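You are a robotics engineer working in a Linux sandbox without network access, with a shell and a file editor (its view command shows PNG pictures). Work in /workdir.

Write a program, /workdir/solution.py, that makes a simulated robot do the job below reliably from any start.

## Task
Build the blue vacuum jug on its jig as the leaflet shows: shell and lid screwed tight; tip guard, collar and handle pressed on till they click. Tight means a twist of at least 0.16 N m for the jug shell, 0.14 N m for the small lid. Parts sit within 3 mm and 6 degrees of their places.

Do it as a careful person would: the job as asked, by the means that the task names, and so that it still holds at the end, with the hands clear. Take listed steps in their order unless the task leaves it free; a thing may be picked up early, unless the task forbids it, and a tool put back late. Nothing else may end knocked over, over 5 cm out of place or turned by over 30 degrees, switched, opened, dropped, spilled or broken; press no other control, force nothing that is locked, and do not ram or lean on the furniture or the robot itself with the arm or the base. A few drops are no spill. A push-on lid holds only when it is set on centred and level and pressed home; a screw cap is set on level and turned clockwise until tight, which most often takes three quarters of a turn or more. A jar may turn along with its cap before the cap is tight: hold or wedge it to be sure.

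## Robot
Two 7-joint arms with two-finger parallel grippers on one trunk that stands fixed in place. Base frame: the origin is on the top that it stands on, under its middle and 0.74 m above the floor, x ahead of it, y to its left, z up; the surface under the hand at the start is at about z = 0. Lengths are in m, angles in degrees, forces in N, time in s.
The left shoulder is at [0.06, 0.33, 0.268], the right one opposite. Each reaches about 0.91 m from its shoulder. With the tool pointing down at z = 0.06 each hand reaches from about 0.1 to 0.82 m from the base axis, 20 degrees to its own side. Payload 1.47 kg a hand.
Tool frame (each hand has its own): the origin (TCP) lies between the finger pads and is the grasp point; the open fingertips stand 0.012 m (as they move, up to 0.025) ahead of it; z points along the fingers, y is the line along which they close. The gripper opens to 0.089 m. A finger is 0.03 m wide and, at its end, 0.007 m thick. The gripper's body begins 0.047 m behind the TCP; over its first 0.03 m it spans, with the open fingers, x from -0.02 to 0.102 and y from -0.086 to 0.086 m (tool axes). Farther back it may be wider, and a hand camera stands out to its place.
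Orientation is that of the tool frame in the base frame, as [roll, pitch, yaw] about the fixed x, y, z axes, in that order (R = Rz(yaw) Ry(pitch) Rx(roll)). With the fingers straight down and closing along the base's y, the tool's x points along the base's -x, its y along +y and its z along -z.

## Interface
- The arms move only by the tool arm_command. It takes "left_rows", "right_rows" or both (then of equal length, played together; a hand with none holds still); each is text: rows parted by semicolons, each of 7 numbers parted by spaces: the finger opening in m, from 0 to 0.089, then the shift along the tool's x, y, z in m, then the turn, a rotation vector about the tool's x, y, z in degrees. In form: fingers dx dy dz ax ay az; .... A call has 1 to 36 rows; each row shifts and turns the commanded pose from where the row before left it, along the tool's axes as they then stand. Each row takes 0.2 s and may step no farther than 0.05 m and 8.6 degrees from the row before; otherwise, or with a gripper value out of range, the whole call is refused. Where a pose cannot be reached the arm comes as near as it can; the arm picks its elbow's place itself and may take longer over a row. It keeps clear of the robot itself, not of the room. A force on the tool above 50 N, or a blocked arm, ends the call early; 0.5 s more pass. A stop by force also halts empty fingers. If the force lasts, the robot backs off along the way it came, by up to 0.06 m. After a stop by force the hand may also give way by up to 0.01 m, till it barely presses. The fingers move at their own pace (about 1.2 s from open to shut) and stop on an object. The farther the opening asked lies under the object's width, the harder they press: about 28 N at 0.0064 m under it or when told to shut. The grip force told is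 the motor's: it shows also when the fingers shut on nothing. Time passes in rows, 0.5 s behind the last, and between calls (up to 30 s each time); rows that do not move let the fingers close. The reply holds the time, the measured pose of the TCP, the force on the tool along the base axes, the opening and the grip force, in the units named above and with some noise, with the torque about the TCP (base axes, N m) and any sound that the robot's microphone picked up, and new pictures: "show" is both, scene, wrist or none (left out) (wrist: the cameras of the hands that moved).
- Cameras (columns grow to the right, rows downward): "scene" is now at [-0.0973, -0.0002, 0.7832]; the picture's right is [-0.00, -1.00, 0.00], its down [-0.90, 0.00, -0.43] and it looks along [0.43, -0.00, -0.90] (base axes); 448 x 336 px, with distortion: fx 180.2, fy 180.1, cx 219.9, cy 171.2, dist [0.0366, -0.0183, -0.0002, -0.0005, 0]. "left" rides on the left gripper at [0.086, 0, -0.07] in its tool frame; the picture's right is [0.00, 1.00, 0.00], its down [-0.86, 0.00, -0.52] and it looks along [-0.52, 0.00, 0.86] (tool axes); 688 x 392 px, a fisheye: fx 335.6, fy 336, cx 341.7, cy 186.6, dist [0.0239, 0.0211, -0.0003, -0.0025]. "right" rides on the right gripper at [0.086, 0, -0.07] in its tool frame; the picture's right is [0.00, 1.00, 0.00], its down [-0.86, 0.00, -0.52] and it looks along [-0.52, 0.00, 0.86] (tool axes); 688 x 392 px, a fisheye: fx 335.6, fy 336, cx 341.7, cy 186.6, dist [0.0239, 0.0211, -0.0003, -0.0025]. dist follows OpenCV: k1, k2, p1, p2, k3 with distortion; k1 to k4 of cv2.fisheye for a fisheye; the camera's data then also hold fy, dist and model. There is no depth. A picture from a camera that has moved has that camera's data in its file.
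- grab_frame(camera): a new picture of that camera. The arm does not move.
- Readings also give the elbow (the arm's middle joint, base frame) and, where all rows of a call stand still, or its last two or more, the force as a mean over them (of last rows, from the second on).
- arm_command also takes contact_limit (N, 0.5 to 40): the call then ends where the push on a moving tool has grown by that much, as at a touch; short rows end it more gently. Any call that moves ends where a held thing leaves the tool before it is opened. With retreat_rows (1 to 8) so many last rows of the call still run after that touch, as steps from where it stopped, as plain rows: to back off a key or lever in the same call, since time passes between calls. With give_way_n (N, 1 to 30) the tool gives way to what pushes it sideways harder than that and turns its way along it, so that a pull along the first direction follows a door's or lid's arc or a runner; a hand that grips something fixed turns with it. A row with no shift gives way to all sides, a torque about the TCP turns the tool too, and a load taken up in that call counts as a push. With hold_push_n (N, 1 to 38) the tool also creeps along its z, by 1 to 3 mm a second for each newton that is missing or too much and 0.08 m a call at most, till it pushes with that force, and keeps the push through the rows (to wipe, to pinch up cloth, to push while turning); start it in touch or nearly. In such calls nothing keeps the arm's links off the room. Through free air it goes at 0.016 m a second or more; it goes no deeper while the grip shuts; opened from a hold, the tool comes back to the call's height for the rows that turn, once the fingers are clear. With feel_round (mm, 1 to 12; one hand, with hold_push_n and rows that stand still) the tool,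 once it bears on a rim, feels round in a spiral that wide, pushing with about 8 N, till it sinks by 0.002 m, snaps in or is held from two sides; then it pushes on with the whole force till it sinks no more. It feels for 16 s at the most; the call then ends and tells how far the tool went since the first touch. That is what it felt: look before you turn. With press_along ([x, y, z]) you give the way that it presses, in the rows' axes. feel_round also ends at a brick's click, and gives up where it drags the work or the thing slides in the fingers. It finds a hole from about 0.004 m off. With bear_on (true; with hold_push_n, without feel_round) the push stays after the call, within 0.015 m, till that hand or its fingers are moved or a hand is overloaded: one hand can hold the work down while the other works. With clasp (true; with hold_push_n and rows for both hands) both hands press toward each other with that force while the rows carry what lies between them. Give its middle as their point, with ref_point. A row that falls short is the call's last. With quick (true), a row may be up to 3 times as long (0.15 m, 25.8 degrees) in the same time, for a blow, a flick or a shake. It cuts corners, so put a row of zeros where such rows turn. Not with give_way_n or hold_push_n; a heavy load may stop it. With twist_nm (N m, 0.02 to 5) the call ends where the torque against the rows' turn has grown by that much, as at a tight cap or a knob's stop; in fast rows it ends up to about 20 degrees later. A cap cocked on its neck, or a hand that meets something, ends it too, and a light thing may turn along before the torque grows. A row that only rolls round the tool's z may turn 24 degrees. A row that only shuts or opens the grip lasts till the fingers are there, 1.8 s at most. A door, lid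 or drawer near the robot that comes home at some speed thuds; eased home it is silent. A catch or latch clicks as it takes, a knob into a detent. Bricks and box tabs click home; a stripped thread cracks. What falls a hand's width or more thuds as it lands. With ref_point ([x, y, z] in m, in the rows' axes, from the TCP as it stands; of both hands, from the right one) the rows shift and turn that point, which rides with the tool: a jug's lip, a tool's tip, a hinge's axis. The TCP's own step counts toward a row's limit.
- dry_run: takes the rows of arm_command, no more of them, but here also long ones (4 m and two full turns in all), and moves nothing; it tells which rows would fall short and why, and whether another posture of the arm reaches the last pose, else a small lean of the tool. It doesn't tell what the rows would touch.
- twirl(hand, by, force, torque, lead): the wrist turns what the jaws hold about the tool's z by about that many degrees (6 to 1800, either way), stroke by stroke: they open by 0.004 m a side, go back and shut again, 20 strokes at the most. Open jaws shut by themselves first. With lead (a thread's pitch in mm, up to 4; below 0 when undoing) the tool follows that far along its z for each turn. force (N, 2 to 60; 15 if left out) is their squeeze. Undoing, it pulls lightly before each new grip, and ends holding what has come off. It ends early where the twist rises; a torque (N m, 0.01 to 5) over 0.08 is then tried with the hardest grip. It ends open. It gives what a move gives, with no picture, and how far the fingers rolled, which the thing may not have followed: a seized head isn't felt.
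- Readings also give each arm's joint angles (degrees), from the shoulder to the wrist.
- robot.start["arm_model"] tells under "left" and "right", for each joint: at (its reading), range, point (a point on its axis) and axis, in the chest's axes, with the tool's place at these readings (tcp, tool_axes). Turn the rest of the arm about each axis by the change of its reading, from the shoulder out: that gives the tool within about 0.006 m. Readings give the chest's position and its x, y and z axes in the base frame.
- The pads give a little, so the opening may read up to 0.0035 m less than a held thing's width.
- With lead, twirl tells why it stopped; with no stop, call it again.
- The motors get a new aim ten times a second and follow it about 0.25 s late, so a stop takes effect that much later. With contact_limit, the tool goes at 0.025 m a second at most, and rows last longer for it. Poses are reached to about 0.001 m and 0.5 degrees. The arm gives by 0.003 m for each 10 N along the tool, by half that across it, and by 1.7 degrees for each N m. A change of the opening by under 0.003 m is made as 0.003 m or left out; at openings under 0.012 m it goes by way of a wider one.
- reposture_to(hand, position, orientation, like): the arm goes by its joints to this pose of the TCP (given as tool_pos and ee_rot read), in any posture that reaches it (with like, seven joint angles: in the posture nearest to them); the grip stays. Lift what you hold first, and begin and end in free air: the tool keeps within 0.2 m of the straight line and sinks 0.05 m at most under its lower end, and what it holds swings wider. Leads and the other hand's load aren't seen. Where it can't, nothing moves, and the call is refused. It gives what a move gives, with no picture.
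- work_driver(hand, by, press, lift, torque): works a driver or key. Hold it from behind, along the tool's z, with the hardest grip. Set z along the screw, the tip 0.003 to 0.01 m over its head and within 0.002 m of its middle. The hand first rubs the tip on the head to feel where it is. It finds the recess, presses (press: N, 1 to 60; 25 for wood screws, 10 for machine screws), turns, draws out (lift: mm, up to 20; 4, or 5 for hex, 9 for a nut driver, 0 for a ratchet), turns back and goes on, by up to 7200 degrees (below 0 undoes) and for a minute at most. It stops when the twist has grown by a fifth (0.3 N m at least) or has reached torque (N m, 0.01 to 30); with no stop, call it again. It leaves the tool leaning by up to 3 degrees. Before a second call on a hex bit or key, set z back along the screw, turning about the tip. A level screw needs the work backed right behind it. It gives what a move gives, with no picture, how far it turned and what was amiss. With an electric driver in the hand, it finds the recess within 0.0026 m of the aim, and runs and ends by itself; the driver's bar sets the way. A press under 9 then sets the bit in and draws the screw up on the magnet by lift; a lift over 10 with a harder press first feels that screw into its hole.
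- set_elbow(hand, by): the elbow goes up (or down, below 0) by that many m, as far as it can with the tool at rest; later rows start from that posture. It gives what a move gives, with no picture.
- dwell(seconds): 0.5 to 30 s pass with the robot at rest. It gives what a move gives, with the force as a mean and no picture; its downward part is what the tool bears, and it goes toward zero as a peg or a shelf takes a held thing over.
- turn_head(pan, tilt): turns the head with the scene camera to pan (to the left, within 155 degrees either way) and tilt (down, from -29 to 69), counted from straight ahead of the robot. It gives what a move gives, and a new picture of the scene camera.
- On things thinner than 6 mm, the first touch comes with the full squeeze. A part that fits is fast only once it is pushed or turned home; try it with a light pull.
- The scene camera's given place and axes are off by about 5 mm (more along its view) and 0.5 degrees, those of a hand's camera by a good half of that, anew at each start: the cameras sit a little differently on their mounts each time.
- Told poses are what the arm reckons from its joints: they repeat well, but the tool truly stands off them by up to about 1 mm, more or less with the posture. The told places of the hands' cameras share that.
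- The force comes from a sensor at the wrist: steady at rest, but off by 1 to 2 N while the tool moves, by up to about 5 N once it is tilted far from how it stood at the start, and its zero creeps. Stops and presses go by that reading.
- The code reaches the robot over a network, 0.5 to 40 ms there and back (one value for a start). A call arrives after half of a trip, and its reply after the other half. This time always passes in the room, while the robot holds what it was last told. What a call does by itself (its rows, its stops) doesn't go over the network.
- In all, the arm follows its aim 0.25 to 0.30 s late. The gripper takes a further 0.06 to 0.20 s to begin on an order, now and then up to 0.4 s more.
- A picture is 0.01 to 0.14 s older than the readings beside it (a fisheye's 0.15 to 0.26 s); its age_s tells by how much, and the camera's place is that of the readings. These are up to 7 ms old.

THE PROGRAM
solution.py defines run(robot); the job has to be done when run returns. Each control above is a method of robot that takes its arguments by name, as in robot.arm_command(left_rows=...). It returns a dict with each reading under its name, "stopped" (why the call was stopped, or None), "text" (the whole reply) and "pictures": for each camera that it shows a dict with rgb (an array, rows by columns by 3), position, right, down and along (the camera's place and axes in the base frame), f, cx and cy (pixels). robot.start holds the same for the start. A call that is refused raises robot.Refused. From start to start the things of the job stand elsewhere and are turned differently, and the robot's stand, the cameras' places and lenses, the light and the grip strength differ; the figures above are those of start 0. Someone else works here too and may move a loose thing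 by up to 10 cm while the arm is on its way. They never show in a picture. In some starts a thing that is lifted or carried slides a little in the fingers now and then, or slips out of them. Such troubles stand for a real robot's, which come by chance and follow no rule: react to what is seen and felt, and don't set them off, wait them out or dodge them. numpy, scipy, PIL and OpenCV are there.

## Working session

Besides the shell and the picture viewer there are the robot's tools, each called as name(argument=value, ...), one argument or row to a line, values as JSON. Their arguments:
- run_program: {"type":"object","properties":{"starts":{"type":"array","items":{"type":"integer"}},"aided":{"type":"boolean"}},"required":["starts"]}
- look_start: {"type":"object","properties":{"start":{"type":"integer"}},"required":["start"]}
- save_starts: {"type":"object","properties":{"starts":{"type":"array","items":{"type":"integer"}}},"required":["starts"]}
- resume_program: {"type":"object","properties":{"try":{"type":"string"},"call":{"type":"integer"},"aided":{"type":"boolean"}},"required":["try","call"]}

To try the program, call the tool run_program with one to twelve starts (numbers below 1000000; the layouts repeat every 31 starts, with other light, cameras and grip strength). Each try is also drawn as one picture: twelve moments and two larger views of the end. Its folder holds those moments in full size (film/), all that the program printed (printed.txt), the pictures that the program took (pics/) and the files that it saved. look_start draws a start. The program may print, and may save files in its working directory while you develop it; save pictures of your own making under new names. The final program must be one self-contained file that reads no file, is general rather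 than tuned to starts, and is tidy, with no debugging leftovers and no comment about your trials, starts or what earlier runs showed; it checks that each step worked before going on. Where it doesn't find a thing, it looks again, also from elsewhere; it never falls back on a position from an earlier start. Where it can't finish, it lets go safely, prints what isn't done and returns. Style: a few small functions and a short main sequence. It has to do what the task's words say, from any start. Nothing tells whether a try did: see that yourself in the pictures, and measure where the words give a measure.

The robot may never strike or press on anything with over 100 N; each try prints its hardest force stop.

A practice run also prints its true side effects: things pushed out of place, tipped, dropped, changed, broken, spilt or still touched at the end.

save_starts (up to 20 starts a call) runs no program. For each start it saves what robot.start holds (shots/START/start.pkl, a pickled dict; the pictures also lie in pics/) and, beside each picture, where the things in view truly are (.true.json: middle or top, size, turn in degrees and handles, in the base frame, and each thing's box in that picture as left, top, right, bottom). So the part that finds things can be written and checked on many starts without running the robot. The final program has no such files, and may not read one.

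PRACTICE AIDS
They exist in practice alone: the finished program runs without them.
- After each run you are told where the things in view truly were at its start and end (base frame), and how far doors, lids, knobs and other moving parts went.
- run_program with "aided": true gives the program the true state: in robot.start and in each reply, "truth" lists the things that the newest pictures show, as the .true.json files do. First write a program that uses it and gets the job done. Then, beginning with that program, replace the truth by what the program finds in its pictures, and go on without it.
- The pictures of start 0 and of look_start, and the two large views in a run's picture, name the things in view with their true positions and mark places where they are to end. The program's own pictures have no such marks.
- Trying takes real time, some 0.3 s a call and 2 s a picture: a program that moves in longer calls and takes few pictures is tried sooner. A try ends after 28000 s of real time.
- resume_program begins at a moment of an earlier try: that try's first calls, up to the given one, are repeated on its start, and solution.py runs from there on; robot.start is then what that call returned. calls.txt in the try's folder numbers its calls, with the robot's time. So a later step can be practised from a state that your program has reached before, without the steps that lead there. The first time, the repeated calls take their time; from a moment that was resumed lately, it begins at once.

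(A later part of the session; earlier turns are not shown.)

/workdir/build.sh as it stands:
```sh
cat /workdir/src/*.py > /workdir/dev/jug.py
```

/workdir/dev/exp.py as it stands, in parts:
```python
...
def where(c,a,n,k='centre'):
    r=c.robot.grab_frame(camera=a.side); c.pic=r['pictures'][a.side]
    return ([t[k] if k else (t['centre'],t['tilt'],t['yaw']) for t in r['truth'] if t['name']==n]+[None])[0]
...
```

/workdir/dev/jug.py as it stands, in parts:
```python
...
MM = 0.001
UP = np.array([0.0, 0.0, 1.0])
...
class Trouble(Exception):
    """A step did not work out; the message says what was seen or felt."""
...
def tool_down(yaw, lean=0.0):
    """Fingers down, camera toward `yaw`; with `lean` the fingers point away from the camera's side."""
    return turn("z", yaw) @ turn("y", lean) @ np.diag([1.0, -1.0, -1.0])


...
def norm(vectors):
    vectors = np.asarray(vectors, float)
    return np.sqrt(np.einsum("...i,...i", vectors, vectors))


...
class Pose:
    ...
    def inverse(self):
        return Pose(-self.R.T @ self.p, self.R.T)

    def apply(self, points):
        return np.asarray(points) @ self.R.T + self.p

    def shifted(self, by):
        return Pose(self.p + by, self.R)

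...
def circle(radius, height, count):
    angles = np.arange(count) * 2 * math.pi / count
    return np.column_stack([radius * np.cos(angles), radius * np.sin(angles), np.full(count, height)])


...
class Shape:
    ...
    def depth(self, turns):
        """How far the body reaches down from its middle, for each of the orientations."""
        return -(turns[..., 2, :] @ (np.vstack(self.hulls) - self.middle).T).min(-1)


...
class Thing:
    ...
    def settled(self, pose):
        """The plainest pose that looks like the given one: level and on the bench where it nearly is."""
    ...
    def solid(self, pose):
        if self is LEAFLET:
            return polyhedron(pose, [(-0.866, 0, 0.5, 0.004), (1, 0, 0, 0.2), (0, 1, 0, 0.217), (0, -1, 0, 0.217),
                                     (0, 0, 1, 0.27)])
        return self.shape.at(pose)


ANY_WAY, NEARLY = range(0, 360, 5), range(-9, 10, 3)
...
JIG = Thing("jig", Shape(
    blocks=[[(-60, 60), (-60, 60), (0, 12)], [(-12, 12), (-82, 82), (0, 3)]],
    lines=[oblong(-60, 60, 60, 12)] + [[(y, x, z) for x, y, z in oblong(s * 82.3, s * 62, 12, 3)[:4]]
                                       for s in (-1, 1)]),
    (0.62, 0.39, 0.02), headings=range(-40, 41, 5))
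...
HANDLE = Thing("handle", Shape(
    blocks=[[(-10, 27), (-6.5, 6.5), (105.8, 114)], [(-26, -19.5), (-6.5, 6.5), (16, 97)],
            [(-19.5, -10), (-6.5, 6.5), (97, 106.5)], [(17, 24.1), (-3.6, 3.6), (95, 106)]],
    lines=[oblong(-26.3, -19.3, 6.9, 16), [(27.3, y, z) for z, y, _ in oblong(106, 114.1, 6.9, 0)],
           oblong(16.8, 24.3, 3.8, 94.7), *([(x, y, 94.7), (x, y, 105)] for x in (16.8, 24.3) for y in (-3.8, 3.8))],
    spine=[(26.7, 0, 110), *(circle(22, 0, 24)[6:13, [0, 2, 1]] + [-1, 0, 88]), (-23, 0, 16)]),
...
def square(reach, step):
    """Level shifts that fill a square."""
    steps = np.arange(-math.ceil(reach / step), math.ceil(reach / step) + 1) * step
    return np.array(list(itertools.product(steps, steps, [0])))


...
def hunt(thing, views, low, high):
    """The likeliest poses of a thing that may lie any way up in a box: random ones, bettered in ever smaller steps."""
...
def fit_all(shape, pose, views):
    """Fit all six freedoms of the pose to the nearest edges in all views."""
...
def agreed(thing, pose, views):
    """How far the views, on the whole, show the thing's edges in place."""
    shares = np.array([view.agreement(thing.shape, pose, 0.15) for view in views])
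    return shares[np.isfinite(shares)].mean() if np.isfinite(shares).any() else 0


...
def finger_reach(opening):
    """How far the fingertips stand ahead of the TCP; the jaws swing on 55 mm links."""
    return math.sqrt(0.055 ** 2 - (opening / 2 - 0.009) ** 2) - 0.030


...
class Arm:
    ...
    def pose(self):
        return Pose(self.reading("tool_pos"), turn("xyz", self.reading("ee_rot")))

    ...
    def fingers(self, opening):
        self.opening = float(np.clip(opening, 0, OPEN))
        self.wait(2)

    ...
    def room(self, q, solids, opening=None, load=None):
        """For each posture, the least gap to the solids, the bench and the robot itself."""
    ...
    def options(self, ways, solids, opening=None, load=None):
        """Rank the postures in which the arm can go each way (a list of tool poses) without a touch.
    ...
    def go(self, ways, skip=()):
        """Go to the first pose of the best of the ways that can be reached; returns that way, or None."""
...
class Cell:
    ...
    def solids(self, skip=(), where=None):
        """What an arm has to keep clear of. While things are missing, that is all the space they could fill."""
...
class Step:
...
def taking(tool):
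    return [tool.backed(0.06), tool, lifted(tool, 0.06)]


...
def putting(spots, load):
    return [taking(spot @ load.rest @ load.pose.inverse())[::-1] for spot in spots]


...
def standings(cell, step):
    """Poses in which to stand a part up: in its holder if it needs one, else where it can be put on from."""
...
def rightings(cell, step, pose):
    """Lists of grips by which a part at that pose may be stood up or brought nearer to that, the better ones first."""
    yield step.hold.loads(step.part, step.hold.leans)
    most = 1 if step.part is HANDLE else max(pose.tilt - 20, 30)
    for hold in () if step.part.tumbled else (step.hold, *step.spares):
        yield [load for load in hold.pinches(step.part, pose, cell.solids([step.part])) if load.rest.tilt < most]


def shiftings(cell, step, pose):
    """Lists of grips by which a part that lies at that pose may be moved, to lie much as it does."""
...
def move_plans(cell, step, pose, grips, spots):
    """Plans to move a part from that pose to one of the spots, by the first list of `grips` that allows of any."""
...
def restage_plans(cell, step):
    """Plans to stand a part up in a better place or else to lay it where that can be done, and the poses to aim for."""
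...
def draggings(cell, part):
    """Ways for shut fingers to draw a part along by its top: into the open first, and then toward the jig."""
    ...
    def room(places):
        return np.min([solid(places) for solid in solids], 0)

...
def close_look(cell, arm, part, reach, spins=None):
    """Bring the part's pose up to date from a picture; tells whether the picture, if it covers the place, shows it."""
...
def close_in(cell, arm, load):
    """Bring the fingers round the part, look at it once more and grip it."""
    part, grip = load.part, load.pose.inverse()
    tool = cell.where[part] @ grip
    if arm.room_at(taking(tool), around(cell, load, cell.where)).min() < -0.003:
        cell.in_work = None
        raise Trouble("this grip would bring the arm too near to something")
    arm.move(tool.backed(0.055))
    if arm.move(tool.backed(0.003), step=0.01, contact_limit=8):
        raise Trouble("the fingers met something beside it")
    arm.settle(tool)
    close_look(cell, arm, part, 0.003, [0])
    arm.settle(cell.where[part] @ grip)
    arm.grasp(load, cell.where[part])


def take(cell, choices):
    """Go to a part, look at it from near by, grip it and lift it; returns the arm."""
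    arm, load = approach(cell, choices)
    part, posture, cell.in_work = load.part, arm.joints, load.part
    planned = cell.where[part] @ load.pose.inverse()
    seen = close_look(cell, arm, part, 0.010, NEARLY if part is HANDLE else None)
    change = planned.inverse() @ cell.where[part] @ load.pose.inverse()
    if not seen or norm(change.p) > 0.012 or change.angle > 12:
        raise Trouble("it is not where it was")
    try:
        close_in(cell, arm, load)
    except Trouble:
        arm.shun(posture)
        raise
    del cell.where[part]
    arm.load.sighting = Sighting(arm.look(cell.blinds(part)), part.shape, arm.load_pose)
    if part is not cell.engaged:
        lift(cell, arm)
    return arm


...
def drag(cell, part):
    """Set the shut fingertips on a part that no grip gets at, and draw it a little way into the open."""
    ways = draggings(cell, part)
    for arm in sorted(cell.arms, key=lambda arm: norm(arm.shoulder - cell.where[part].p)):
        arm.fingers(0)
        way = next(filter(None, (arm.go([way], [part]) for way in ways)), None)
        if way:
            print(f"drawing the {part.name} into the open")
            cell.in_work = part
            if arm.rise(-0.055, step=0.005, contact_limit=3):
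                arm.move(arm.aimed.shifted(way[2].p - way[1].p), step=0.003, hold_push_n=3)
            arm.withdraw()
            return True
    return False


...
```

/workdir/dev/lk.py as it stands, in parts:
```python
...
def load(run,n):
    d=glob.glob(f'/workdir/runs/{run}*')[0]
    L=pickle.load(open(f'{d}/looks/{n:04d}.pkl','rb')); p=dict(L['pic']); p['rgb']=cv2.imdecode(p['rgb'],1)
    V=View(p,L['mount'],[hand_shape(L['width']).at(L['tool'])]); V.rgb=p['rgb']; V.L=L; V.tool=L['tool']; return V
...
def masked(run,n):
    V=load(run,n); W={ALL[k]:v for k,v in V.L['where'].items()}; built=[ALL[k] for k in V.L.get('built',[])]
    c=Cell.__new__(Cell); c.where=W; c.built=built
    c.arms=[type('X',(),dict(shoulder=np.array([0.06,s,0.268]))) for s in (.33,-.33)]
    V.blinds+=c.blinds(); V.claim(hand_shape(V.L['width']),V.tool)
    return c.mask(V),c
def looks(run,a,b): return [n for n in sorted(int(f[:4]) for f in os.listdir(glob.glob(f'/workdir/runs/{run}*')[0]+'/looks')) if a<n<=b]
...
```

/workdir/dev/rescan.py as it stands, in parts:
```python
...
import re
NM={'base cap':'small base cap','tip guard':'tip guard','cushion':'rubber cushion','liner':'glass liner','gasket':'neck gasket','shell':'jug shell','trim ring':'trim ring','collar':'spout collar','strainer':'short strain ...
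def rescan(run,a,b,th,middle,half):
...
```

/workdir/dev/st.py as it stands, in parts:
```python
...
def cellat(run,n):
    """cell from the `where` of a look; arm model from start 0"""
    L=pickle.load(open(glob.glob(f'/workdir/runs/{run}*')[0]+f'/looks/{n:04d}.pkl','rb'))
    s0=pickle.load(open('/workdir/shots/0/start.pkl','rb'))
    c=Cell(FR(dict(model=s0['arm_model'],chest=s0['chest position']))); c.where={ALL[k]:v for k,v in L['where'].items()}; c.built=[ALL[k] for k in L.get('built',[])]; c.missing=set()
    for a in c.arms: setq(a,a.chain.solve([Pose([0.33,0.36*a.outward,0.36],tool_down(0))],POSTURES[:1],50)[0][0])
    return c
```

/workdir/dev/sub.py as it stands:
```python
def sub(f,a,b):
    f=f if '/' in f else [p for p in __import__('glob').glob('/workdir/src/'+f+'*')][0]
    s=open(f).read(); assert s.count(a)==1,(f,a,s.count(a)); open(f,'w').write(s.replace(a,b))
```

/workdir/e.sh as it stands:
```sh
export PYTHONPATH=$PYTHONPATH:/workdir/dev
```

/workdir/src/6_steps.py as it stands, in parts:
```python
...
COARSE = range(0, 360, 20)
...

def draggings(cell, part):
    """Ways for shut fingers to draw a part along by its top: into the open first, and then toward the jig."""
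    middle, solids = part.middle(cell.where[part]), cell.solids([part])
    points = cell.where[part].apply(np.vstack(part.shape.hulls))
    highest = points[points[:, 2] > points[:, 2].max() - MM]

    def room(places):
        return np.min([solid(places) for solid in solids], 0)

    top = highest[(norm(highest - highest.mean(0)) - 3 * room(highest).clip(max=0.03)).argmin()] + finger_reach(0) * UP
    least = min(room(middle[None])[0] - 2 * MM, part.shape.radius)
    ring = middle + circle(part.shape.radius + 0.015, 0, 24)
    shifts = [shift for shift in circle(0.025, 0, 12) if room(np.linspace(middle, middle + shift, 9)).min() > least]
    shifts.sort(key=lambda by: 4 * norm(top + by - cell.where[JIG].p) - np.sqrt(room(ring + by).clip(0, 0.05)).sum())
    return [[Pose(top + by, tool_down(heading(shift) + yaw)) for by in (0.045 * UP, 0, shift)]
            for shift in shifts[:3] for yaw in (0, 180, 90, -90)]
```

```bash
cd /workdir; . ./e.sh; cat > /tmp/ed.py <<'EOF'
from sub import sub
sub('6','''for yaw in range(0, 360, 90)]''','''for yaw in (0, 180)]''')
EOF
python /tmp/ed.py; sh build.sh; grep -v '^ *[0-9]* *[0-9]*s    \. ' runs/080_start321/log.txt | grep -v " find \|calibrate" | cut -c1-170 | sed -n 5,14p; grep -v '^ *[0-9]* *[0-9]*s    \. ' runs/080_start323/log.txt | grep -v " find \|calibrate" | cut -c1-170 | awk '/ lower /{printf "%s ", $4; next} {print}' | sed -n 5,45p
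```

```text
104  223s DROP handle travel [ 0.476 -0.283  0.201] 0.136
104  223s PRINT injected travel
122  246s scan handle at [ 0.46 -0.29  0.02] h0.16 [0.47, 0.46, 0.26, 0.26] [ 485.7 -363.8    7.1] t89.2 y-49.3 | err [ 0.6 -1.8 -0. ] truth t90 y-50.0
136  272s scan handle at [ 0.53 -0.33  0.  ] h0.015 [0.48, 0.48, 0.48, 0.48] [ 485.4 -363.1    7.5] t89.8 y-49.4 | err [ 0.4 -1.2 -0.3] truth t90 y-50.0
138  278s recover handle [ 485.4 -363.1    7.1] t89.8 y-49.4
138  279s restage handle False [ 485.4 -363.1    7.1] t89.8 y-49.4
140  283s PRINT no arm can reach it
140  285s restage handle False [ 485.4 -363.1    7.1] t89.8 y-49.4
142  289s PRINT no arm can reach it
142  290s restage handle False [ 485.4 -363.1    7.1] t89.8 y-49.4
118  256s DROP handle travel [ 0.41  -0.322  0.199] 0.136
118  256s PRINT injected travel
136  281s scan handle at [ 0.42 -0.33  0.02] h0.16 [0.52, 0.21, 0.0, 0.0] [ 470.6 -406.1    8.8] t90.5 y1.9 | err [ 1.4 -0.7  0.2] truth t90 y1.0
149  307s scan handle at [ 0.47 -0.35  0.  ] h0.015 [0.56, 0.56, 0.56, 0.56] [ 470.1 -405.7    8.1] t90.3 y1.9 | err [ 1.  -0.2 -0.3] truth t90 y1.0
151  312s recover handle [ 470.1 -405.7    7.5] t90.3 y1.9
151  314s PRINT moving the handle to a free place
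151  314s take handle right lean 85 rest 0 0 cost 0.2 [  3.  -2.   0. 146.  -9.  37.  98.]
155  321s close_look handle [0.59, 0.69] [ 470.3 -405.1    7.5] t90.3 y1.8 | err [ 1.3  0.3 -0.9] truth t90 y1.0
159  326s close_look handle [0.23, 0.57] [ 470.8 -404.7    7.5] t90.3 y1.8 | err [ 1.8  0.8 -0.9] truth t90 y1.0
171  345s restage TROUBLE the right hand did not get there (stopped (right hand): the held thing left the tool; the commanded pose is now the measured one) [0.23, 0.57]
171  345s PRINT the right hand did not get there (stopped (right hand): the held thing left the tool; the commanded pose is now the measured one)
188  372s scan handle at [ 0.29 -0.47  0.02] h0.16 [0.55, 0.0, 0.0, 0.0] [ 281.9 -401.5    7.7] t89.7 y169.8 | err [-0.6  0.1  0. ] truth t90 y169.0
201  396s scan handle at [ 0.27 -0.46  0.  ] h0.015 [0.58, 0.58, 0.58, 0.58] [ 281.8 -401.4    5.9] t89.0 y169.9 | err [-0.5  0.1 -0.9] truth t90 y169.0
203  401s recover handle [ 281.8 -401.4    6.4] t89.0 y169.9
203  401s PRINT moving the handle to a free place
203  401s take handle right lean 55 rest 0 0 cost 9.2 [-55.  -1.   0. 147.  27.  62.  27.]
206  406s close_look handle [0.48, 0.69] [ 281.  -403.     6.4] t89.0 y170.3 | err [-0.9 -1.6 -0.4] truth t90 y169.0
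210  410s close_look handle [0.56, 0.46] [ 281.3 -402.2    6.4] t89.0 y170.3 | err [-0.7 -0.8 -0.4] truth t90 y169.0
235  460s watch_handle [0.65, 0.33, 0.65, 0.82, 0.91, 0.83] [ 396.9 -235.    60. ] t3.8 y-2.0 | err [ 1.7 -1.9  0.4] truth t3 y0.0
10.5 10.8 10.6 11.1 10.0 10.0 11.0 11.4 11.0 11.4 10.1 10.6 11.3 11.8 12.1 12.4 12.3 12.6 12.8 13.2 12.8 13.8 12.7 14.1 13.2 14.6 14.3 14.9 13.4 15.1 13.4 14.5 10.5 14.0 9.6 14.0 8.4 13.2 TROUBLE 362  682s restage TROUBLE the fingers stand at 12.0 mm, not at 8.0 []
362  682s PRINT the fingers stand at 12.0 mm, not at 8.0
366  686s PRINT the right hand did not get there (it fell short)
380  708s scan handle at [ 0.39 -0.24  0.02] h0.16 [0.38, 0.0, 0.0, 0.0] [ 409.1 -300.5   35.2] t54.4 y-55.1 | err [ 0.  -1.   0.7] truth t53 y-56.0
393  736s scan handle at [ 0.41 -0.25  0.02] h0.015 [0.44, 0.44, 0.44, 0.44] [ 409.  -299.9   35. ] t54.3 y-55.1 | err [-0.2 -0.6  0.6] truth t53 y-56.0
395  742s recover handle [ 409.  -299.9   35. ] t54.3 y-55.1
395  743s take handle right lean 0 rest 0 0 cost 0.0 [ 49.  20.   0. 113. -34.  92. -51.]
399  749s close_look handle [0.61, 0.7] [ 409.5 -300.3   35. ] t54.3 y-55.1 | err [ 0.2 -1.   0.6] truth t53 y-56.0
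403  754s close_look handle [0.69, 0.74] [ 409.5 -300.5   35. ] t54.3 y-55.1 | err [ 0.2 -1.1  0.6] truth t53 y-56.0
408  762s TAKEN from stand 1
410  766s DROP handle lift [ 0.41  -0.3    0.095] 0.032
410  766s PRINT injected lift
428  794s scan handle at [ 0.41 -0.25  0.02] h0.16 [0.51, 0.19, 0.0, 0.0] [ 360.2 -314.4   29.3] t91.2 y78.3 | err [-0.7 -0.2  0.9] truth t90 y-85.0
441  819s scan handle at [ 0.35 -0.26  0.  ] h0.015 [0.6, 0.6, 0.6, 0.6] [ 360.  -314.4   29.1] t91.4 y95.8 | err [-0.4 -0.1  0.5] truth t90 y-85.0
443  825s recover handle [ 360.  -314.4   28.4] t91.4 y95.8
443  825s PRINT moving the handle to a free place
443  825s take handle left lean 45 rest 0 0 cost 7.0 [ 13.  32.  30. 132. -58. -22.  11.]
450  835s close_look handle [0.48, 0.63] [ 359.3 -314.6   28.4] t91.4 y95.6 | err [-0.9 -0.3 -0.2] truth t90 y-85.0
454  840s close_look handle [0.57, 0.59] [ 359.2 -314.2   28.4] t91.4 y95.6 | err [-1.1  0.1 -0.2] truth t90 y-85.0
486  910s watch_handle [0.67, 0.69, 0.43, 0.81, 0.51, 0.78, 0.7, 0.89] [ 417.8 -254.3   63.1] t1.8 y89.6 | err [ 1.3 -0.2  1.5] truth t2 y90.0
11.8 11.7 12.7 12.5 12.4 12.4 12.4 12.0 11.4 11.3 11.1 11.2 11.4 11.4 11.2 11.5 12.3 12.3 12.3 12.4 12.0 12.2 12.1 12.2 12.4 12.5 12.3 12.5 12.3 12.4 12.1 12.0 12.5 12.4 12.2 11.8 12.5 12.5 12.3 12.3 12.3 12.4 630 1183s restage TROUBLE it stays 11 mm too high []
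630 1183s PRINT it stays 11 mm too high
```

```bash
cd /workdir; . ./e.sh; cat > dev/t40.py <<'EOF'
from st import *
import time
run,a,b=sys.argv[1],int(sys.argv[2]),int(sys.argv[3])
c=cellat(run,looks(run,a,b)[-1])
for k,v in c.where.items(): print(k.name,(v.p*1000).round(),round(v.yaw),end='; ')
Vs=[masked(run,k)[0] for k in looks(run,a,b)]
th=HANDLE
mid=np.array(next(V.L['truth']['jug handle']['centre'] for V in Vs if 'jug handle' in V.L['truth']))*[1,1,0]; half=np.array([.015,.015,.006])
p=max((fit_all(th.shape,p,Vs) for p in hunt(th,Vs,np.maximum(mid-half,[-1,-1,0]),mid+half)),key=lambda p:agreed(th,p,Vs))
p=th.settled(p); print(p.p,p.R)
c.where[HANDLE]=p; step=STEP_OF[HANDLE]
stands=standings(c,step)
for i,loads in enumerate(rightings(c,step,p)):
    print('right',i,len(loads))
    if loads and i:
        ways=[taking(p@l.pose.inverse()) for l in loads]
        for a in c.arms: print(a.side,'take',len(a.options(ways,c.solids([HANDLE]),loads[0].hold.opening)),'put',[len(a.options(putting(stands,l),c.solids([HANDLE,STAND]),l.hold.opening,l)) for l in loads])
for i,loads in enumerate(shiftings(c,step,p)):
    print('shift',i,len(loads))
    if loads:
        ways=[taking(p@l.pose.inverse()) for l in loads]
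        for a in c.arms: print(a.side,'take',len(a.options(ways,c.solids([HANDLE]),loads[0].hold.opening)))
ways=draggings(c,HANDLE); print(len(ways),[(w[1].p,w[2].p-w[1].p) for w in ways[::4]])
for a in c.arms: print([len(a.options([w],c.solids([HANDLE]),0)) for w in ways])
print(len(restage_plans(c,step)[0]))
EOF
python dev/t40.py 080_start321 122 136
```

```text
jig [280.  10.   0.] 0; leaflet [490. -58.   0.] 2; shell [409. 170.  47.] 99; gasket [276. 164.   0.] 0; trim ring [ 324. -207.    0.] 0; strainer [ 419. -112.    0.] 0; lid [ 415. -388.    0.] -35; collar [ 225. -320.    0.] -86; base cap [ 72. 160.   0.] 0; cushion [235. 262.   0.] 0; tip guard [137. -49.   0.] 0; handle stand [ 416. -246.    0.] 90; liner [246. 496.   0.] 0; cup [406. 279.   0.] 0; [ 0.4854 -0.3632  0.0071] [[ 0.6508  0.0096  0.7592]
 [-0.7592 -0.0059  0.6508]
 [ 0.0107 -0.9999  0.0034]]
right 0 2
right 1 0
right 2 0
right 3 0
shift 0 0
shift 1 3
left take 0
right take 14
shift 2 0
12 [(array([ 0.5832, -0.3148,  0.0385]), array([ 0.   , -0.025,  0.   ])), (array([ 0.5832, -0.3148,  0.0385]), array([ 0.0125, -0.0217,  0.    ])), (array([ 0.5832, -0.3148,  0.0385]), array([-0.0125, -0.0217,  0.    ]))]
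[0, 0, 0, 0, 0, 0, 0, 0, 0, 0, 0, 0]
[0, 0, 0, 0, 0, 0, 0, 0, 0, 0, 0, 0]
0
```

```bash
cd /workdir; . ./e.sh; cat > /tmp/ed.py <<'EOF'
from sub import sub
sub('6','''        spots = list(itertools.islice((s for s in spots[::2] if move_plans(cell, step, s, rightings, stands)), 3))
''','''        spots = [spot for spot in spots[::2] if move_plans(cell, step, spot, rightings, stands)]
''')
sub('6','''    top = highest[(norm(highest - highest.mean(0)) - 3 * room(highest).clip(max=0.03)).argmin()] + finger_reach(0) * UP
''','''    top = highest[(norm(highest - highest.mean(0)) - 2 * room(highest).clip(max=0.07)).argmin()] + finger_reach(0) * UP
''')
EOF
python /tmp/ed.py; sh build.sh; time python dev/t40.py 080_start321 122 136 | tail -5;
```

```text
shift 2 0
12 [(array([ 0.5832, -0.3148,  0.0385]), array([ 0.   , -0.025,  0.   ])), (array([ 0.5832, -0.3148,  0.0385]), array([ 0.0125, -0.0217,  0.    ])), (array([ 0.5832, -0.3148,  0.0385]), array([-0.0125, -0.0217,  0.    ]))]
[0, 0, 0, 0, 0, 0, 0, 0, 0, 0, 0, 0]
[0, 0, 0, 0, 0, 0, 0, 0, 0, 0, 0, 0]
3
real	0m15.529s
user	0m17.738s
sys	0m0.128s
```

```bash
cd /workdir; . ./e.sh; cat > /tmp/ed.py <<'EOF'
from sub import sub
sub('6','''points[:, 2].max() - MM]''','''points[:, 2].max() - 2 * MM]''')
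EOF
python /tmp/ed.py; sh build.sh; time python dev/t40.py 080_start321 122 136 | tail -4
```

```text
12 [(array([ 0.5832, -0.3148,  0.0385]), array([ 0.   , -0.025,  0.   ])), (array([ 0.5832, -0.3148,  0.0385]), array([ 0.0125, -0.0217,  0.    ])), (array([ 0.5832, -0.3148,  0.0385]), array([-0.0125, -0.0217,  0.    ]))]
[0, 0, 0, 0, 0, 0, 0, 0, 0, 0, 0, 0]
[0, 0, 0, 0, 0, 0, 0, 0, 0, 0, 0, 0]
3
real	0m15.382s
user	0m17.655s
sys	0m0.110s
```

run_program(
  starts=[320,321,323,325,326,327],
  aided=true,
)

```text
start 320: the program ran to its end; ended at 1189 s after 673 calls; force stops 0; side effects: none; picture: runs/081_start320/film.png
truly, at the start (base frame, m): small base cap middle [0.238, 0.295, 0.01], turned 16.0 degrees; rubber cushion middle [0.393, 0.15, 0.006], turned 26.0 degrees; glass liner middle [0.372, 0.257, 0.068], turned -63.0 degrees; neck gasket middle [0.5, 0.351, 0.006], turned -120.0 degrees; trim ring middle [0.321, -0.223, 0.002], turned 0.0 degrees; short strainer middle [0.067, -0.079, 0.021], turned -146.0 degrees; tip guard middle [0.379, 0.051, 0.006], turned -2.0 degrees; jug shell middle [0.244, 0.475, 0.043], turned 68.0 degrees; spout collar middle [0.375, -0.051, 0.018], turned -170.0 degrees; jug handle middle [0.415, -0.201, 0.064], turned 90.0 degrees; small lid middle [0.256, -0.118, 0.016], turned 135.0 degrees; leaflet middle [0.58, 0.054, 0.133], turned -91.0 degrees
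truly, at the end (base frame, m): small base cap middle [0.238, 0.295, 0.01], turned 16.0 degrees; rubber cushion middle [0.393, 0.15, 0.006], turned 26.0 degrees; glass liner middle [0.372, 0.257, 0.068], turned -63.0 degrees; trim ring middle [0.321, -0.223, 0.002], turned 0.0 degrees; short strainer middle [0.067, -0.079, 0.021], turned -146.0 degrees; tip guard middle [0.379, 0.051, 0.006], turned -2.0 degrees; spout collar middle [0.375, -0.051, 0.018], turned -170.0 degrees; jug handle middle [0.413, -0.189, 0.069], turned 69.0 degrees; small lid middle [0.256, -0.117, 0.016], turned 134.0 degrees; leaflet middle [0.58, 0.054, 0.133], turned -91.0 degrees
taken 0
injected travel
moving the handle to a free place
moving the handle to a free place
taken 1
injected lift
moving the handle to a free place
it is not where it was
it is not where it was
it is not where it was
it is not where it was
it is not where it was
it is not where it was
it is not where it was
it is not where it was
it is not where it was
it is not where it was
the left hand did not get there (stopped in row 4 (left hand): the held thing left the tool; the commanded pose is now the measured one)

start 321: the program ran to its end; ended at 486 s after 170 calls; force stops 0; side effects: none; picture: runs/081_start321/film.png
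truly, at the start (base frame, m): small base cap middle [0.073, 0.159, 0.01], turned 158.0 degrees; rubber cushion middle [0.235, 0.263, 0.006], turned 147.0 degrees; glass liner middle [0.245, 0.494, 0.068], turned -90.0 degrees; neck gasket middle [0.276, 0.163, 0.006], turned -11.0 degrees; trim ring middle [0.323, -0.208, 0.002], turned -167.0 degrees; short strainer middle [0.417, -0.112, 0.021], turned -41.0 degrees; tip guard middle [0.135, -0.05, 0.006], turned 96.0 degrees; jug shell middle [0.419, 0.103, 0.043], turned 5.0 degrees; spout collar middle [0.224, -0.32, 0.018], turned -86.0 degrees; jug handle middle [0.415, -0.251, 0.064], turned 90.0 degrees; small lid middle [0.407, -0.384, 0.016], turned -35.0 degrees; leaflet middle [0.581, -0.052, 0.133], turned -88.0 degrees
truly, at the end (base frame, m): small base cap middle [0.073, 0.159, 0.01], turned 158.0 degrees; rubber cushion middle [0.235, 0.263, 0.006], turned 147.0 degrees; glass liner middle [0.245, 0.494, 0.068], turned -90.0 degrees; neck gasket middle [0.276, 0.163, 0.006], turned -11.0 degrees; trim ring middle [0.323, -0.208, 0.002], turned -167.0 degrees; short strainer middle [0.417, -0.112, 0.021], turned -41.0 degrees; tip guard middle [0.135, -0.05, 0.006], turned 96.0 degrees; jug shell middle [0.419, 0.103, 0.043], turned 5.0 degrees; spout collar middle [0.224, -0.32, 0.018], turned -86.0 degrees; jug handle middle [0.495, -0.293, 0.027], turned -153.0 degrees; small lid middle [0.407, -0.384, 0.016], turned -35.0 degrees
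taken 0
injected travel
no arm can reach it
no arm can reach it
no arm can reach it
no arm can reach it
no arm can reach it
no arm can reach it
no arm can reach it
no arm can reach it
no arm can reach it
no arm can reach it
no arm can reach it
no arm can reach it
no arm can reach it
no arm can reach it
no arm can reach it

start 323: the program ran to its end; ended at 774 s after 465 calls; force stops 1, the hardest at 50 N; side effects: none; picture: runs/081_start323/film.png
truly, at the start (base frame, m): small base cap middle [0.219, 0.377, 0.01], turned -154.0 degrees; rubber cushion middle [0.374, -0.073, 0.006], turned 129.0 degrees; glass liner middle [0.405, 0.28, 0.072], turned -90.0 degrees; neck gasket middle [0.345, 0.382, 0.006], turned 75.0 degrees; trim ring middle [0.128, 0.052, 0.002], turned 159.0 degrees; short strainer middle [0.416, -0.374, 0.021], turned 96.0 degrees; tip guard middle [0.485, 0.292, 0.006], turned -15.0 degrees; jug shell middle [0.396, 0.129, 0.043], turned -13.0 degrees; spout collar middle [0.287, -0.137, 0.018], turned 1.0 degrees; jug handle middle [0.415, -0.251, 0.064], turned 90.0 degrees; small lid middle [0.229, -0.301, 0.016], turned 43.0 degrees; leaflet middle [0.584, 0.01, 0.133], turned -90.0 degrees
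truly, at the end (base frame, m): small base cap middle [0.219, 0.377, 0.01], turned -154.0 degrees; rubber cushion middle [0.374, -0.073, 0.006], turned 129.0 degrees; glass liner middle [0.405, 0.28, 0.072], turned -90.0 degrees; neck gasket middle [0.345, 0.382, 0.006], turned 75.0 degrees; trim ring middle [0.111, -0.04, 0.002], turned 158.0 degrees; short strainer middle [0.416, -0.374, 0.021], turned 96.0 degrees; jug shell middle [0.396, 0.129, 0.043], turned -13.0 degrees; spout collar middle [0.286, -0.142, 0.018], turned 18.0 degrees; jug handle middle [0.415, -0.211, 0.064], turned -90.0 degrees; small lid middle [0.229, -0.301, 0.016], turned 43.0 degrees; leaflet middle [0.584, 0.01, 0.133], turned -90.0 degrees
taken 0
injected travel
moving the handle to a free place
taken 1
injected lift
taken 2
injected travel
drawing the handle into the open
drawing the handle into the open
the right hand did not get there (stopped in row 7 (right hand): the force on the tool passed its limit at 50 N (the readings are from after the stop); the commanded pose is now the measured one)
moving the handle to a free place
taken 3

start 325: the program ran to its end; ended at 910 s after 544 calls; force stops 0; side effects: none; picture: runs/081_start325/film.png
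truly, at the start (base frame, m): small base cap middle [0.219, 0.322, 0.01], turned -1.0 degrees; rubber cushion middle [0.29, 0.221, 0.006], turned -66.0 degrees; glass liner middle [0.04, 0.176, 0.068], turned -148.0 degrees; neck gasket middle [0.485, 0.433, 0.006], turned -70.0 degrees; trim ring middle [0.426, -0.266, 0.002], turned -31.0 degrees; short strainer middle [0.142, -0.136, 0.021], turned -102.0 degrees; tip guard middle [0.102, 0.099, 0.006], turned -83.0 degrees; jug shell middle [0.362, 0.12, 0.043], turned 150.0 degrees; spout collar middle [0.299, -0.071, 0.018], turned 76.0 degrees; jug handle middle [0.365, -0.201, 0.064], turned 90.0 degrees; small lid middle [0.397, -0.371, 0.016], turned -5.0 degrees; leaflet middle [0.534, 0.06, 0.133], turned -90.0 degrees
truly, at the end (base frame, m): small base cap middle [0.219, 0.322, 0.01], turned -1.0 degrees; rubber cushion middle [0.29, 0.221, 0.006], turned -66.0 degrees; glass liner middle [0.04, 0.176, 0.068], turned -148.0 degrees; neck gasket middle [0.485, 0.433, 0.006], turned -70.0 degrees; trim ring middle [0.475, -0.354, 0.002], turned -71.0 degrees; short strainer middle [0.142, -0.136, 0.021], turned -102.0 degrees; tip guard middle [0.102, 0.099, 0.006], turned -83.0 degrees; jug shell middle [0.362, 0.12, 0.043], turned 150.0 degrees; spout collar middle [0.299, -0.072, 0.018], turned 76.0 degrees; jug handle middle [0.365, -0.162, 0.064], turned -90.0 degrees; small lid middle [0.397, -0.371, 0.016], turned -5.0 degrees; leaflet middle [0.534, 0.06, 0.133], turned -90.0 degrees
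taken 0
injected travel
drawing the handle into the open
drawing the handle into the open
drawing the handle into the open
moving the handle to a free place
moving the handle to a free place
taken 1
injected lift
taken 2
injected travel
moving the handle to a free place
moving the handle to a free place
taken 3

start 326: the program ran to its end; ended at 401 s after 177 calls; force stops 0; side effects: none; picture: runs/081_start326/film.png
truly, at the start (base frame, m): small base cap middle [0.123, 0.197, 0.01], turned -125.0 degrees; rubber cushion middle [0.544, 0.259, 0.006], turned 118.0 degrees; glass liner middle [0.45, 0.437, 0.068], turned -162.0 degrees; neck gasket middle [0.22, 0.474, 0.006], turned 101.0 degrees; trim ring middle [0.334, -0.128, 0.002], turned 5.0 degrees; short strainer middle [0.1, -0.029, 0.021], turned 119.0 degrees; tip guard middle [0.325, 0.311, 0.006], turned -3.0 degrees; jug shell middle [0.412, 0.122, 0.042], turned -31.0 degrees; spout collar middle [0.245, -0.308, 0.018], turned -81.0 degrees; jug handle middle [0.415, -0.251, 0.064], turned 90.0 degrees; small lid middle [0.453, -0.368, 0.016], turned 89.0 degrees; leaflet middle [0.561, -0.024, 0.133], turned -91.0 degrees
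truly, at the end (base frame, m): small base cap middle [0.123, 0.197, 0.01], turned -125.0 degrees; rubber cushion middle [0.544, 0.259, 0.006], turned 118.0 degrees; glass liner middle [0.45, 0.437, 0.068], turned -162.0 degrees; neck gasket middle [0.22, 0.474, 0.006], turned 101.0 degrees; trim ring middle [0.334, -0.128, 0.002], turned 5.0 degrees; short strainer middle [0.1, -0.029, 0.021], turned 119.0 degrees; tip guard middle [0.325, 0.311, 0.006], turned -3.0 degrees; jug shell middle [0.412, 0.122, 0.042], turned -31.0 degrees; spout collar middle [0.245, -0.308, 0.018], turned -81.0 degrees; jug handle middle [0.425, -0.277, 0.01], turned 138.0 degrees; small lid middle [0.453, -0.368, 0.016], turned 89.0 degrees
taken 0
injected travel
no arm can reach it
no arm can reach it
no arm can reach it
no arm can reach it
no arm can reach it
no arm can reach it
no arm can reach it
no arm can reach it
no arm can reach it
no arm can reach it
no arm can reach it
no arm can reach it
no arm can reach it
no arm can reach it
no arm can reach it

start 327: the program ran to its end; ended at 1085 s after 592 calls; force stops 0; side effects: none; picture: runs/081_start327/film.png
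truly, at the start (base frame, m): small base cap middle [0.066, 0.193, 0.01], turned 128.0 degrees; rubber cushion middle [0.195, 0.381, 0.006], turned 57.0 degrees; glass liner middle [0.355, 0.657, 0.068], turned 49.0 degrees; neck gasket middle [0.539, 0.454, 0.006], turned 103.0 degrees; trim ring middle [0.381, 0.04, 0.002], turned -54.0 degrees; short strainer middle [0.421, 0.175, 0.021], turned 97.0 degrees; tip guard middle [0.311, 0.319, 0.006], turned 145.0 degrees; jug shell middle [0.458, 0.315, 0.042], turned 7.0 degrees; spout collar middle [0.491, -0.188, 0.018], turned -26.0 degrees; jug handle middle [0.415, -0.101, 0.064], turned 90.0 degrees; small lid middle [0.322, -0.119, 0.016], turned 10.0 degrees; leaflet middle [0.584, 0.16, 0.133], turned -90.0 degrees
truly, at the end (base frame, m): small base cap middle [0.066, 0.193, 0.01], turned 128.0 degrees; rubber cushion middle [0.195, 0.381, 0.006], turned 57.0 degrees; glass liner middle [0.355, 0.657, 0.068], turned 49.0 degrees; neck gasket middle [0.539, 0.454, 0.006], turned 103.0 degrees; trim ring middle [0.365, 0.029, 0.002], turned -51.0 degrees; short strainer middle [0.421, 0.175, 0.021], turned 97.0 degrees; tip guard middle [0.311, 0.319, 0.006], turned 145.0 degrees; jug shell middle [0.458, 0.315, 0.042], turned 7.0 degrees; spout collar middle [0.491, -0.188, 0.018], turned -25.0 degrees; jug handle middle [0.379, 0.034, 0.008], turned -133.0 degrees; small lid middle [0.324, -0.13, 0.016], turned 23.0 degrees; leaflet middle [0.584, 0.16, 0.133], turned -90.0 degrees
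taken 0
injected travel
moving the handle to a free place
moving the handle to a free place
it is not where it was
taken 1
injected lift
moving the handle to a free place
moving the handle to a free place
it is not where it was
it is not where it was
taken 2
injected travel
drawing the handle into the open
no arm can reach it
no arm can reach it
no arm can reach it
no arm can reach it
no arm can reach it
```

```bash
cd /workdir; . ./e.sh; cat > /tmp/ed.py <<'EOF'
from sub import sub
s=open('src/6_steps.py').read()
i=s.index('def draggings')
s=s[:i]+'''def draggings(cell, part):
    """Lists of ways for shut fingers to draw a part along by its top: into the open first, and then toward the jig."""
    pose, middle, solids = cell.where[part], part.middle(cell.where[part]), cell.solids([part])
    level = middle + (part.shape.depth(-pose.R) - 2 * MM) * UP + square(0.08, MM)
    top = level[part.solid(pose)(level) < part.solid(pose)(level).min() + MM] + 2 * MM * UP

    def room(places):
        return np.min([solid(places) for solid in solids], 0)

    least = min(room(middle[None])[0] - 2 * MM, part.shape.radius)
    ring = middle + circle(part.shape.radius + 0.015, 0, 24)
    shifts = [shift for shift in circle(0.025, 0, 12) if room(np.linspace(middle, middle + shift, 9)).min() > least]
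    shifts.sort(key=lambda by: 4 * norm(middle + by - cell.where[JIG].p) - room(ring + by).clip(0, 0.05).sum() * 5)
    spots = top[[norm(top - top.mean(0)).argmin(), room(top).argmax()]]
    for shift, spot, lean in itertools.product(shifts[:4], spots, (0, -25)):
        tools = [Pose(spot, tool_down(yaw, lean)) @ Pose([0.015 * (lean < 0), 0, -finger_reach(0)]) for yaw in COARSE]
        yield [[tool.shifted(by) for by in (0.045 * UP, 0, shift)] for tool in tools]
'''
open('src/6_steps.py','w').write(s)
sub('7','''    ways = draggings(cell, part)
    for arm in sorted(cell.arms, key=lambda arm: norm(arm.shoulder - cell.where[part].p)):
        arm.fingers(0)
        way = next(filter(None, (arm.go([way], [part]) for way in ways)), None)
''','''    for arm in sorted(cell.arms, key=lambda arm: norm(arm.shoulder - cell.where[part].p)):
        arm.fingers(0)
        way = next(filter(None, (arm.go(ways, [part]) for ways in draggings(cell, part))), None)
''')
sub('7','''    part, posture, cell.in_work = load.part, arm.joints, load.part
    planned = cell.where[part] @ load.pose.inverse()
    seen = close_look(cell, arm, part, 0.010, NEARLY if part is HANDLE else None)
    change = planned.inverse() @ cell.where[part] @ load.pose.inverse()
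    if not seen or norm(change.p) > 0.012 or change.angle > 12:
        raise Trouble("it is not where it was")
    try:
''','''    part, posture, cell.in_work = load.part, arm.joints, load.part
    try:
''')
sub('7','''    """Bring the fingers round the part, look at it once more and grip it."""
    part, grip = load.part, load.pose.inverse()
    tool = cell.where[part] @ grip
''','''    """Look at the part from near by, bring the fingers round it, look once more and grip it."""
    part, grip = load.part, load.pose.inverse()
    planned = cell.where[part] @ grip
    seen = close_look(cell, arm, part, 0.010, NEARLY if part is HANDLE else None)
    tool = cell.where[part] @ grip
    if not seen or norm(tool.p - planned.p) > 0.012 or (planned.inverse() @ tool).angle > 12:
        raise Trouble("it is not where it was")
''')
sub('7','''    """Go to a part, look at it from near by, grip it and lift it; returns the arm."""''','''    """Go to a part, grip it and lift it; returns the arm. A posture in which that fails is not tried again."""''')
sub('/workdir/dev/t40.py','''ways=draggings(c,HANDLE); print(len(ways),[(w[1].p,w[2].p-w[1].p) for w in ways[::4]])
for a in c.arms: print([len(a.options([w],c.solids([HANDLE]),0)) for w in ways])''','''ways=list(draggings(c,HANDLE)); print(len(ways),[((w[0][1].p*1000).round(),((w[0][2].p-w[0][1].p)*1000).round()) for w in ways[::2]])
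for a in c.arms: print([len(a.options(w,c.solids([HANDLE]),0)) for w in ways])
w=ways[0][0][1]; print([ (w:=ways[k][0][1]).apply([x,0,finger_reach(0)]) for k in (0,1) for x in (-.015,.015)])''')
EOF
python /tmp/ed.py; sh build.sh; for r in 321 326 327; do grep -v '^ *[0-9]* *[0-9]*s    \. ' runs/081_start$r/log.txt | grep "scan handle" | tail -2 | cut -c1-170; done;  grep -B8 -A3 "passed its limit" runs/081_start323/log.txt | cut -c1-250 | head -14
```

```text
123  289s scan handle at [ 0.46 -0.29  0.02] h0.16 [0.42, 0.21, 0.0, 0.0] [ 437.1 -322.3   29.7] t91.3 y5.1 | err [-0.2 -0.4  1.2] truth t90 y-153.0
136  315s scan handle at [ 0.49 -0.3   0.  ] h0.015 [0.45, 0.45, 0.45, 0.45] [ 437.3 -322.2   29. ] t90.9 y8.0 | err [-0.1 -0.2  1. ] truth t90 y-153.0
130  331s scan handle at [ 0.4  -0.29  0.02] h0.16 [0.44, 0.0, 0.0, 0.0] [ 380.7 -323.5   10.1] t89.9 y137.5 | err [-0.7  1.1  0.1] truth t90 y138.0
143  358s scan handle at [ 0.42 -0.28  0.  ] h0.015 [0.48, 0.48, 0.48, 0.48] [ 380.5 -323.1    8.8] t89.4 y137.5 | err [-0.9  1.4 -0.5] truth t90 y138.0
547 1196s scan handle at [0.4  0.04 0.02] h0.16 [0.44, 0.18, 0.0, 0.0] [329.1  76.1   7.8] t89.9 y-132.2 | err [-2.1 -1.2 -0.1] truth t90 y-133.0
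560 1221s scan handle at [0.37 0.04 0.  ] h0.015 [0.49, 0.49, 0.49, 0.49] [329.7  76.3   7.6] t90.0 y-132.5 | err [-1.8 -1.2 -0.4] truth t90 y-133.0
325  675s recover handle [311.5 -53.3  13.7] t93.5 y84.5
325  682s restage handle False [311.5 -53.3  13.7] t93.5 y84.5
326  688s    . arm r 2  579.4 [0.3301, -0.3597, 0.3598] [179.9, -0.2, 0.0] q7 -6.0 F [0.6, -0.8, -0.2] M [0.13, 0.06, -0.01] w 0.0 22.6 
327  690s    . rep r 1  581.1 [0.3833, -0.2836, 0.2755] [-179.0, -2.4, 68.4] q7 -51.8 F [0.2, -0.4, -0.2] M [0.08, 0.01, -0.01] w 0.0 22.4 
328  691s    . rep r 1  582.8 [0.372, -0.1688, 0.1754] [179.3, -2.1, 138.7] q7 -99.5 F [0.8, -0.6, 0.4] M [0.1, 0.1, -0.02] w 0.0 22.5 
329  693s    . rep r 1  584.4 [0.2927, -0.0759, 0.0879] [-179.9, 0.2, -149.9] q7 -145.4 F [0.7, -0.5, 0.4] M [0.08, 0.1, -0.02] w 0.0 22.4 
329  693s PRINT drawing the handle into the open
330  695s    . arm r 11 {'contact_limit': 3} 587.1 [0.2928, -0.076, 0.0431] [180.0, 0.1, -150.1] q7 -158.0 F [0.5, -0.8, 0.3] M [0.14, 0.1, -0.01] w 0.0 22.9 ["stopped in row 11 (right hand): the force on the tool changed by as much as was asked; the
331  698s    . arm r 9 {'hold_push_n': 3} 589.0 [0.28, -0.0842, 0.0414] [-180.0, 0.1, -150.0] q7 -151.6 F [0.0, -1.0, -0.4] M [0.16, 0.0, -0.02] w 0.0 22.2 ['stopped in row 7 (right hand): the force on the tool passed its limit at 50 N (the readings 
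332  698s    . dwe r 1 {'seconds': 0.5} 590.0 [0.2805, -0.0838, 0.0419] [-180.0, 0.2, -150.1] q7 -151.6 F [0.1, -1.0, 0.1] M [0.16, 0.0, -0.01] w 0.0 22.8 
332  698s PRINT the right hand did not get there (stopped in row 7 (right hand): the force on the tool passed its limit at 50 N (the readings are from after the stop); the commanded pose is now the measured one)
333  700s    . arm r 3  591.2 [0.2804, -0.0845, 0.0533] [-180.0, 0.2, -150.1] q7 -147.7 F [0.6, -0.7, -0.5] M [0.12, 0.07, -0.01] w 0.0 22.5 
334  701s    . arm r 3  592.4 [0.2803, -0.085, 0.0993] [-180.0, 0.3, -150.1] q7 -142.0 F [0.7, -0.6, -0.1] M [0.12, 0.08, -0.02] w 0.0 22.6 
335  702s    . rep r 1  594.0 [0.3644, -0.18, 0.1864] [179.4, -0.5, 137.4] q7 -97.5 F [0.3, -0.8, -0.6] M [0.13, 0.03, -0.01] w 0.0 22.7 
```

```bash
cd /workdir; . ./e.sh; python dev/t40.py 081_start321 123 136 | tail -16;  python dev/t40.py 081_start326 130 143 | tail -14; python dev/t40.py 081_start327 547 560 | tail -14
```

```text
jig [280.  10.   0.] 0; leaflet [490. -58.   0.] 2; shell [409. 170.  47.] 99; gasket [276. 164.   0.] 0; trim ring [ 324. -207.    0.] 0; strainer [ 419. -112.    0.] 0; lid [ 415. -388.    0.] -35; collar [ 225. -320.    0.] -86; base cap [ 72. 160.   0.] 0; cushion [235. 262.   0.] 0; tip guard [136. -50.   0.] 0; handle stand [ 417. -247.    0.] 90; liner [246. 495.   0.] 0; cup [406. 279.   0.] 0; [ 0.4373 -0.3222  0.0275] [[ 0.0158  0.4491  0.8933]
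 [ 0.0022 -0.8935  0.4491]
 [ 0.9999 -0.0051 -0.0152]]
right 0 2
right 1 0
right 2 0
right 3 0
shift 0 0
shift 1 0
shift 2 0
16 [(array([ 536., -273.,   77.]), array([ 12., -22.,   0.])), (array([ 537., -279.,   77.]), array([ 12., -22.,   0.])), (array([ 536., -273.,   77.]), array([  0., -25.,   0.])), (array([ 537., -279.,   77.]), array([  0., -25.,   0.])), (array([ 536., -273.,   77.]), array([-12., -22.,   0.])), (array([ 537., -279.,   77.]), array([-13., -22.,   0.])), (array([ 536., -273.,   77.]), array([ 22., -13.,   0.])), (array([ 537., -279.,   77.]), array([ 22., -13.,   0.]))]
[0, 0, 0, 0, 0, 0, 0, 0, 0, 0, 0, 0, 0, 0, 0, 0]
[0, 0, 0, 0, 0, 0, 0, 0, 0, 0, 0, 0, 0, 0, 0, 0]
[array([ 0.5213, -0.2726,  0.0532]), array([ 0.5513, -0.2726,  0.0532]), array([ 0.5363, -0.2726,  0.0532]), array([ 0.5635, -0.2726,  0.0659])]
0
 [ 0.6739 -0.0569  0.7366]
 [ 0.0722  0.9973  0.011 ]]
right 0 2
right 1 0
right 2 0
right 3 0
shift 0 0
shift 1 0
shift 2 0
16 [(array([ 441., -229.,   43.]), array([-25.,   0.,   0.])), (array([ 449., -232.,   43.]), array([-25.,   0.,   0.])), (array([ 441., -229.,   43.]), array([-22., -12.,   0.])), (array([ 449., -232.,   43.]), array([-22., -12.,   0.])), (array([ 441., -229.,   43.]), array([-13., -22.,   0.])), (array([ 449., -232.,   43.]), array([-13., -22.,   0.])), (array([ 441., -229.,   43.]), array([  0., -25.,   0.])), (array([ 449., -232.,   43.]), array([  0., -25.,   0.]))]
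[0, 0, 0, 0, 0, 0, 0, 0, 0, 0, 0, 0, 0, 0, 0, 0]
[0, 0, 0, 0, 0, 0, 0, 0, 0, 0, 0, 0, 0, 0, 0, 0]
[array([ 0.4261, -0.2291,  0.0186]), array([ 0.4561, -0.2291,  0.0186]), array([ 0.4411, -0.2291,  0.0186]), array([ 0.4683, -0.2291,  0.0312])]
0
jig [279. 160.  -0.] 0; leaflet [488. 157.   0.] 0; shell [446. 382.  47.] 100; gasket [538. 454.   0.] 0; trim ring [379.  39.   0.] 0; strainer [420. 174.   0.] 0; lid [ 330. -119.    0.] 10; collar [ 489. -187.    0.] -26; base cap [ 62. 194.   0.] 0; cushion [194. 381.   0.] 0; tip guard [310. 317.   0.] 0; handle stand [416. -98.   0.] 90; liner [355. 656.   0.] 0; cup [405. 429.   0.] 0; [0.3297 0.0764 0.007 ] [[-0.6759  0.0086  0.737 ]
 [-0.7369  0.007  -0.6759]
 [-0.0109 -0.9999  0.0016]]
right 0 2
right 1 0
right 2 0
right 3 0
shift 0 0
shift 1 0
shift 2 0
0 []
[]
[]Traceback (most recent call last):
  File "/workdir/dev/t40.py", line 25, in <module>
    w=ways[0][0][1]; print([ (w:=ways[k][0][1]).apply([x,0,finger_reach(0)]) for k in (0,1) for x in (-.015,.015)])
      ~~~~^^^
IndexError: list index out of range
```

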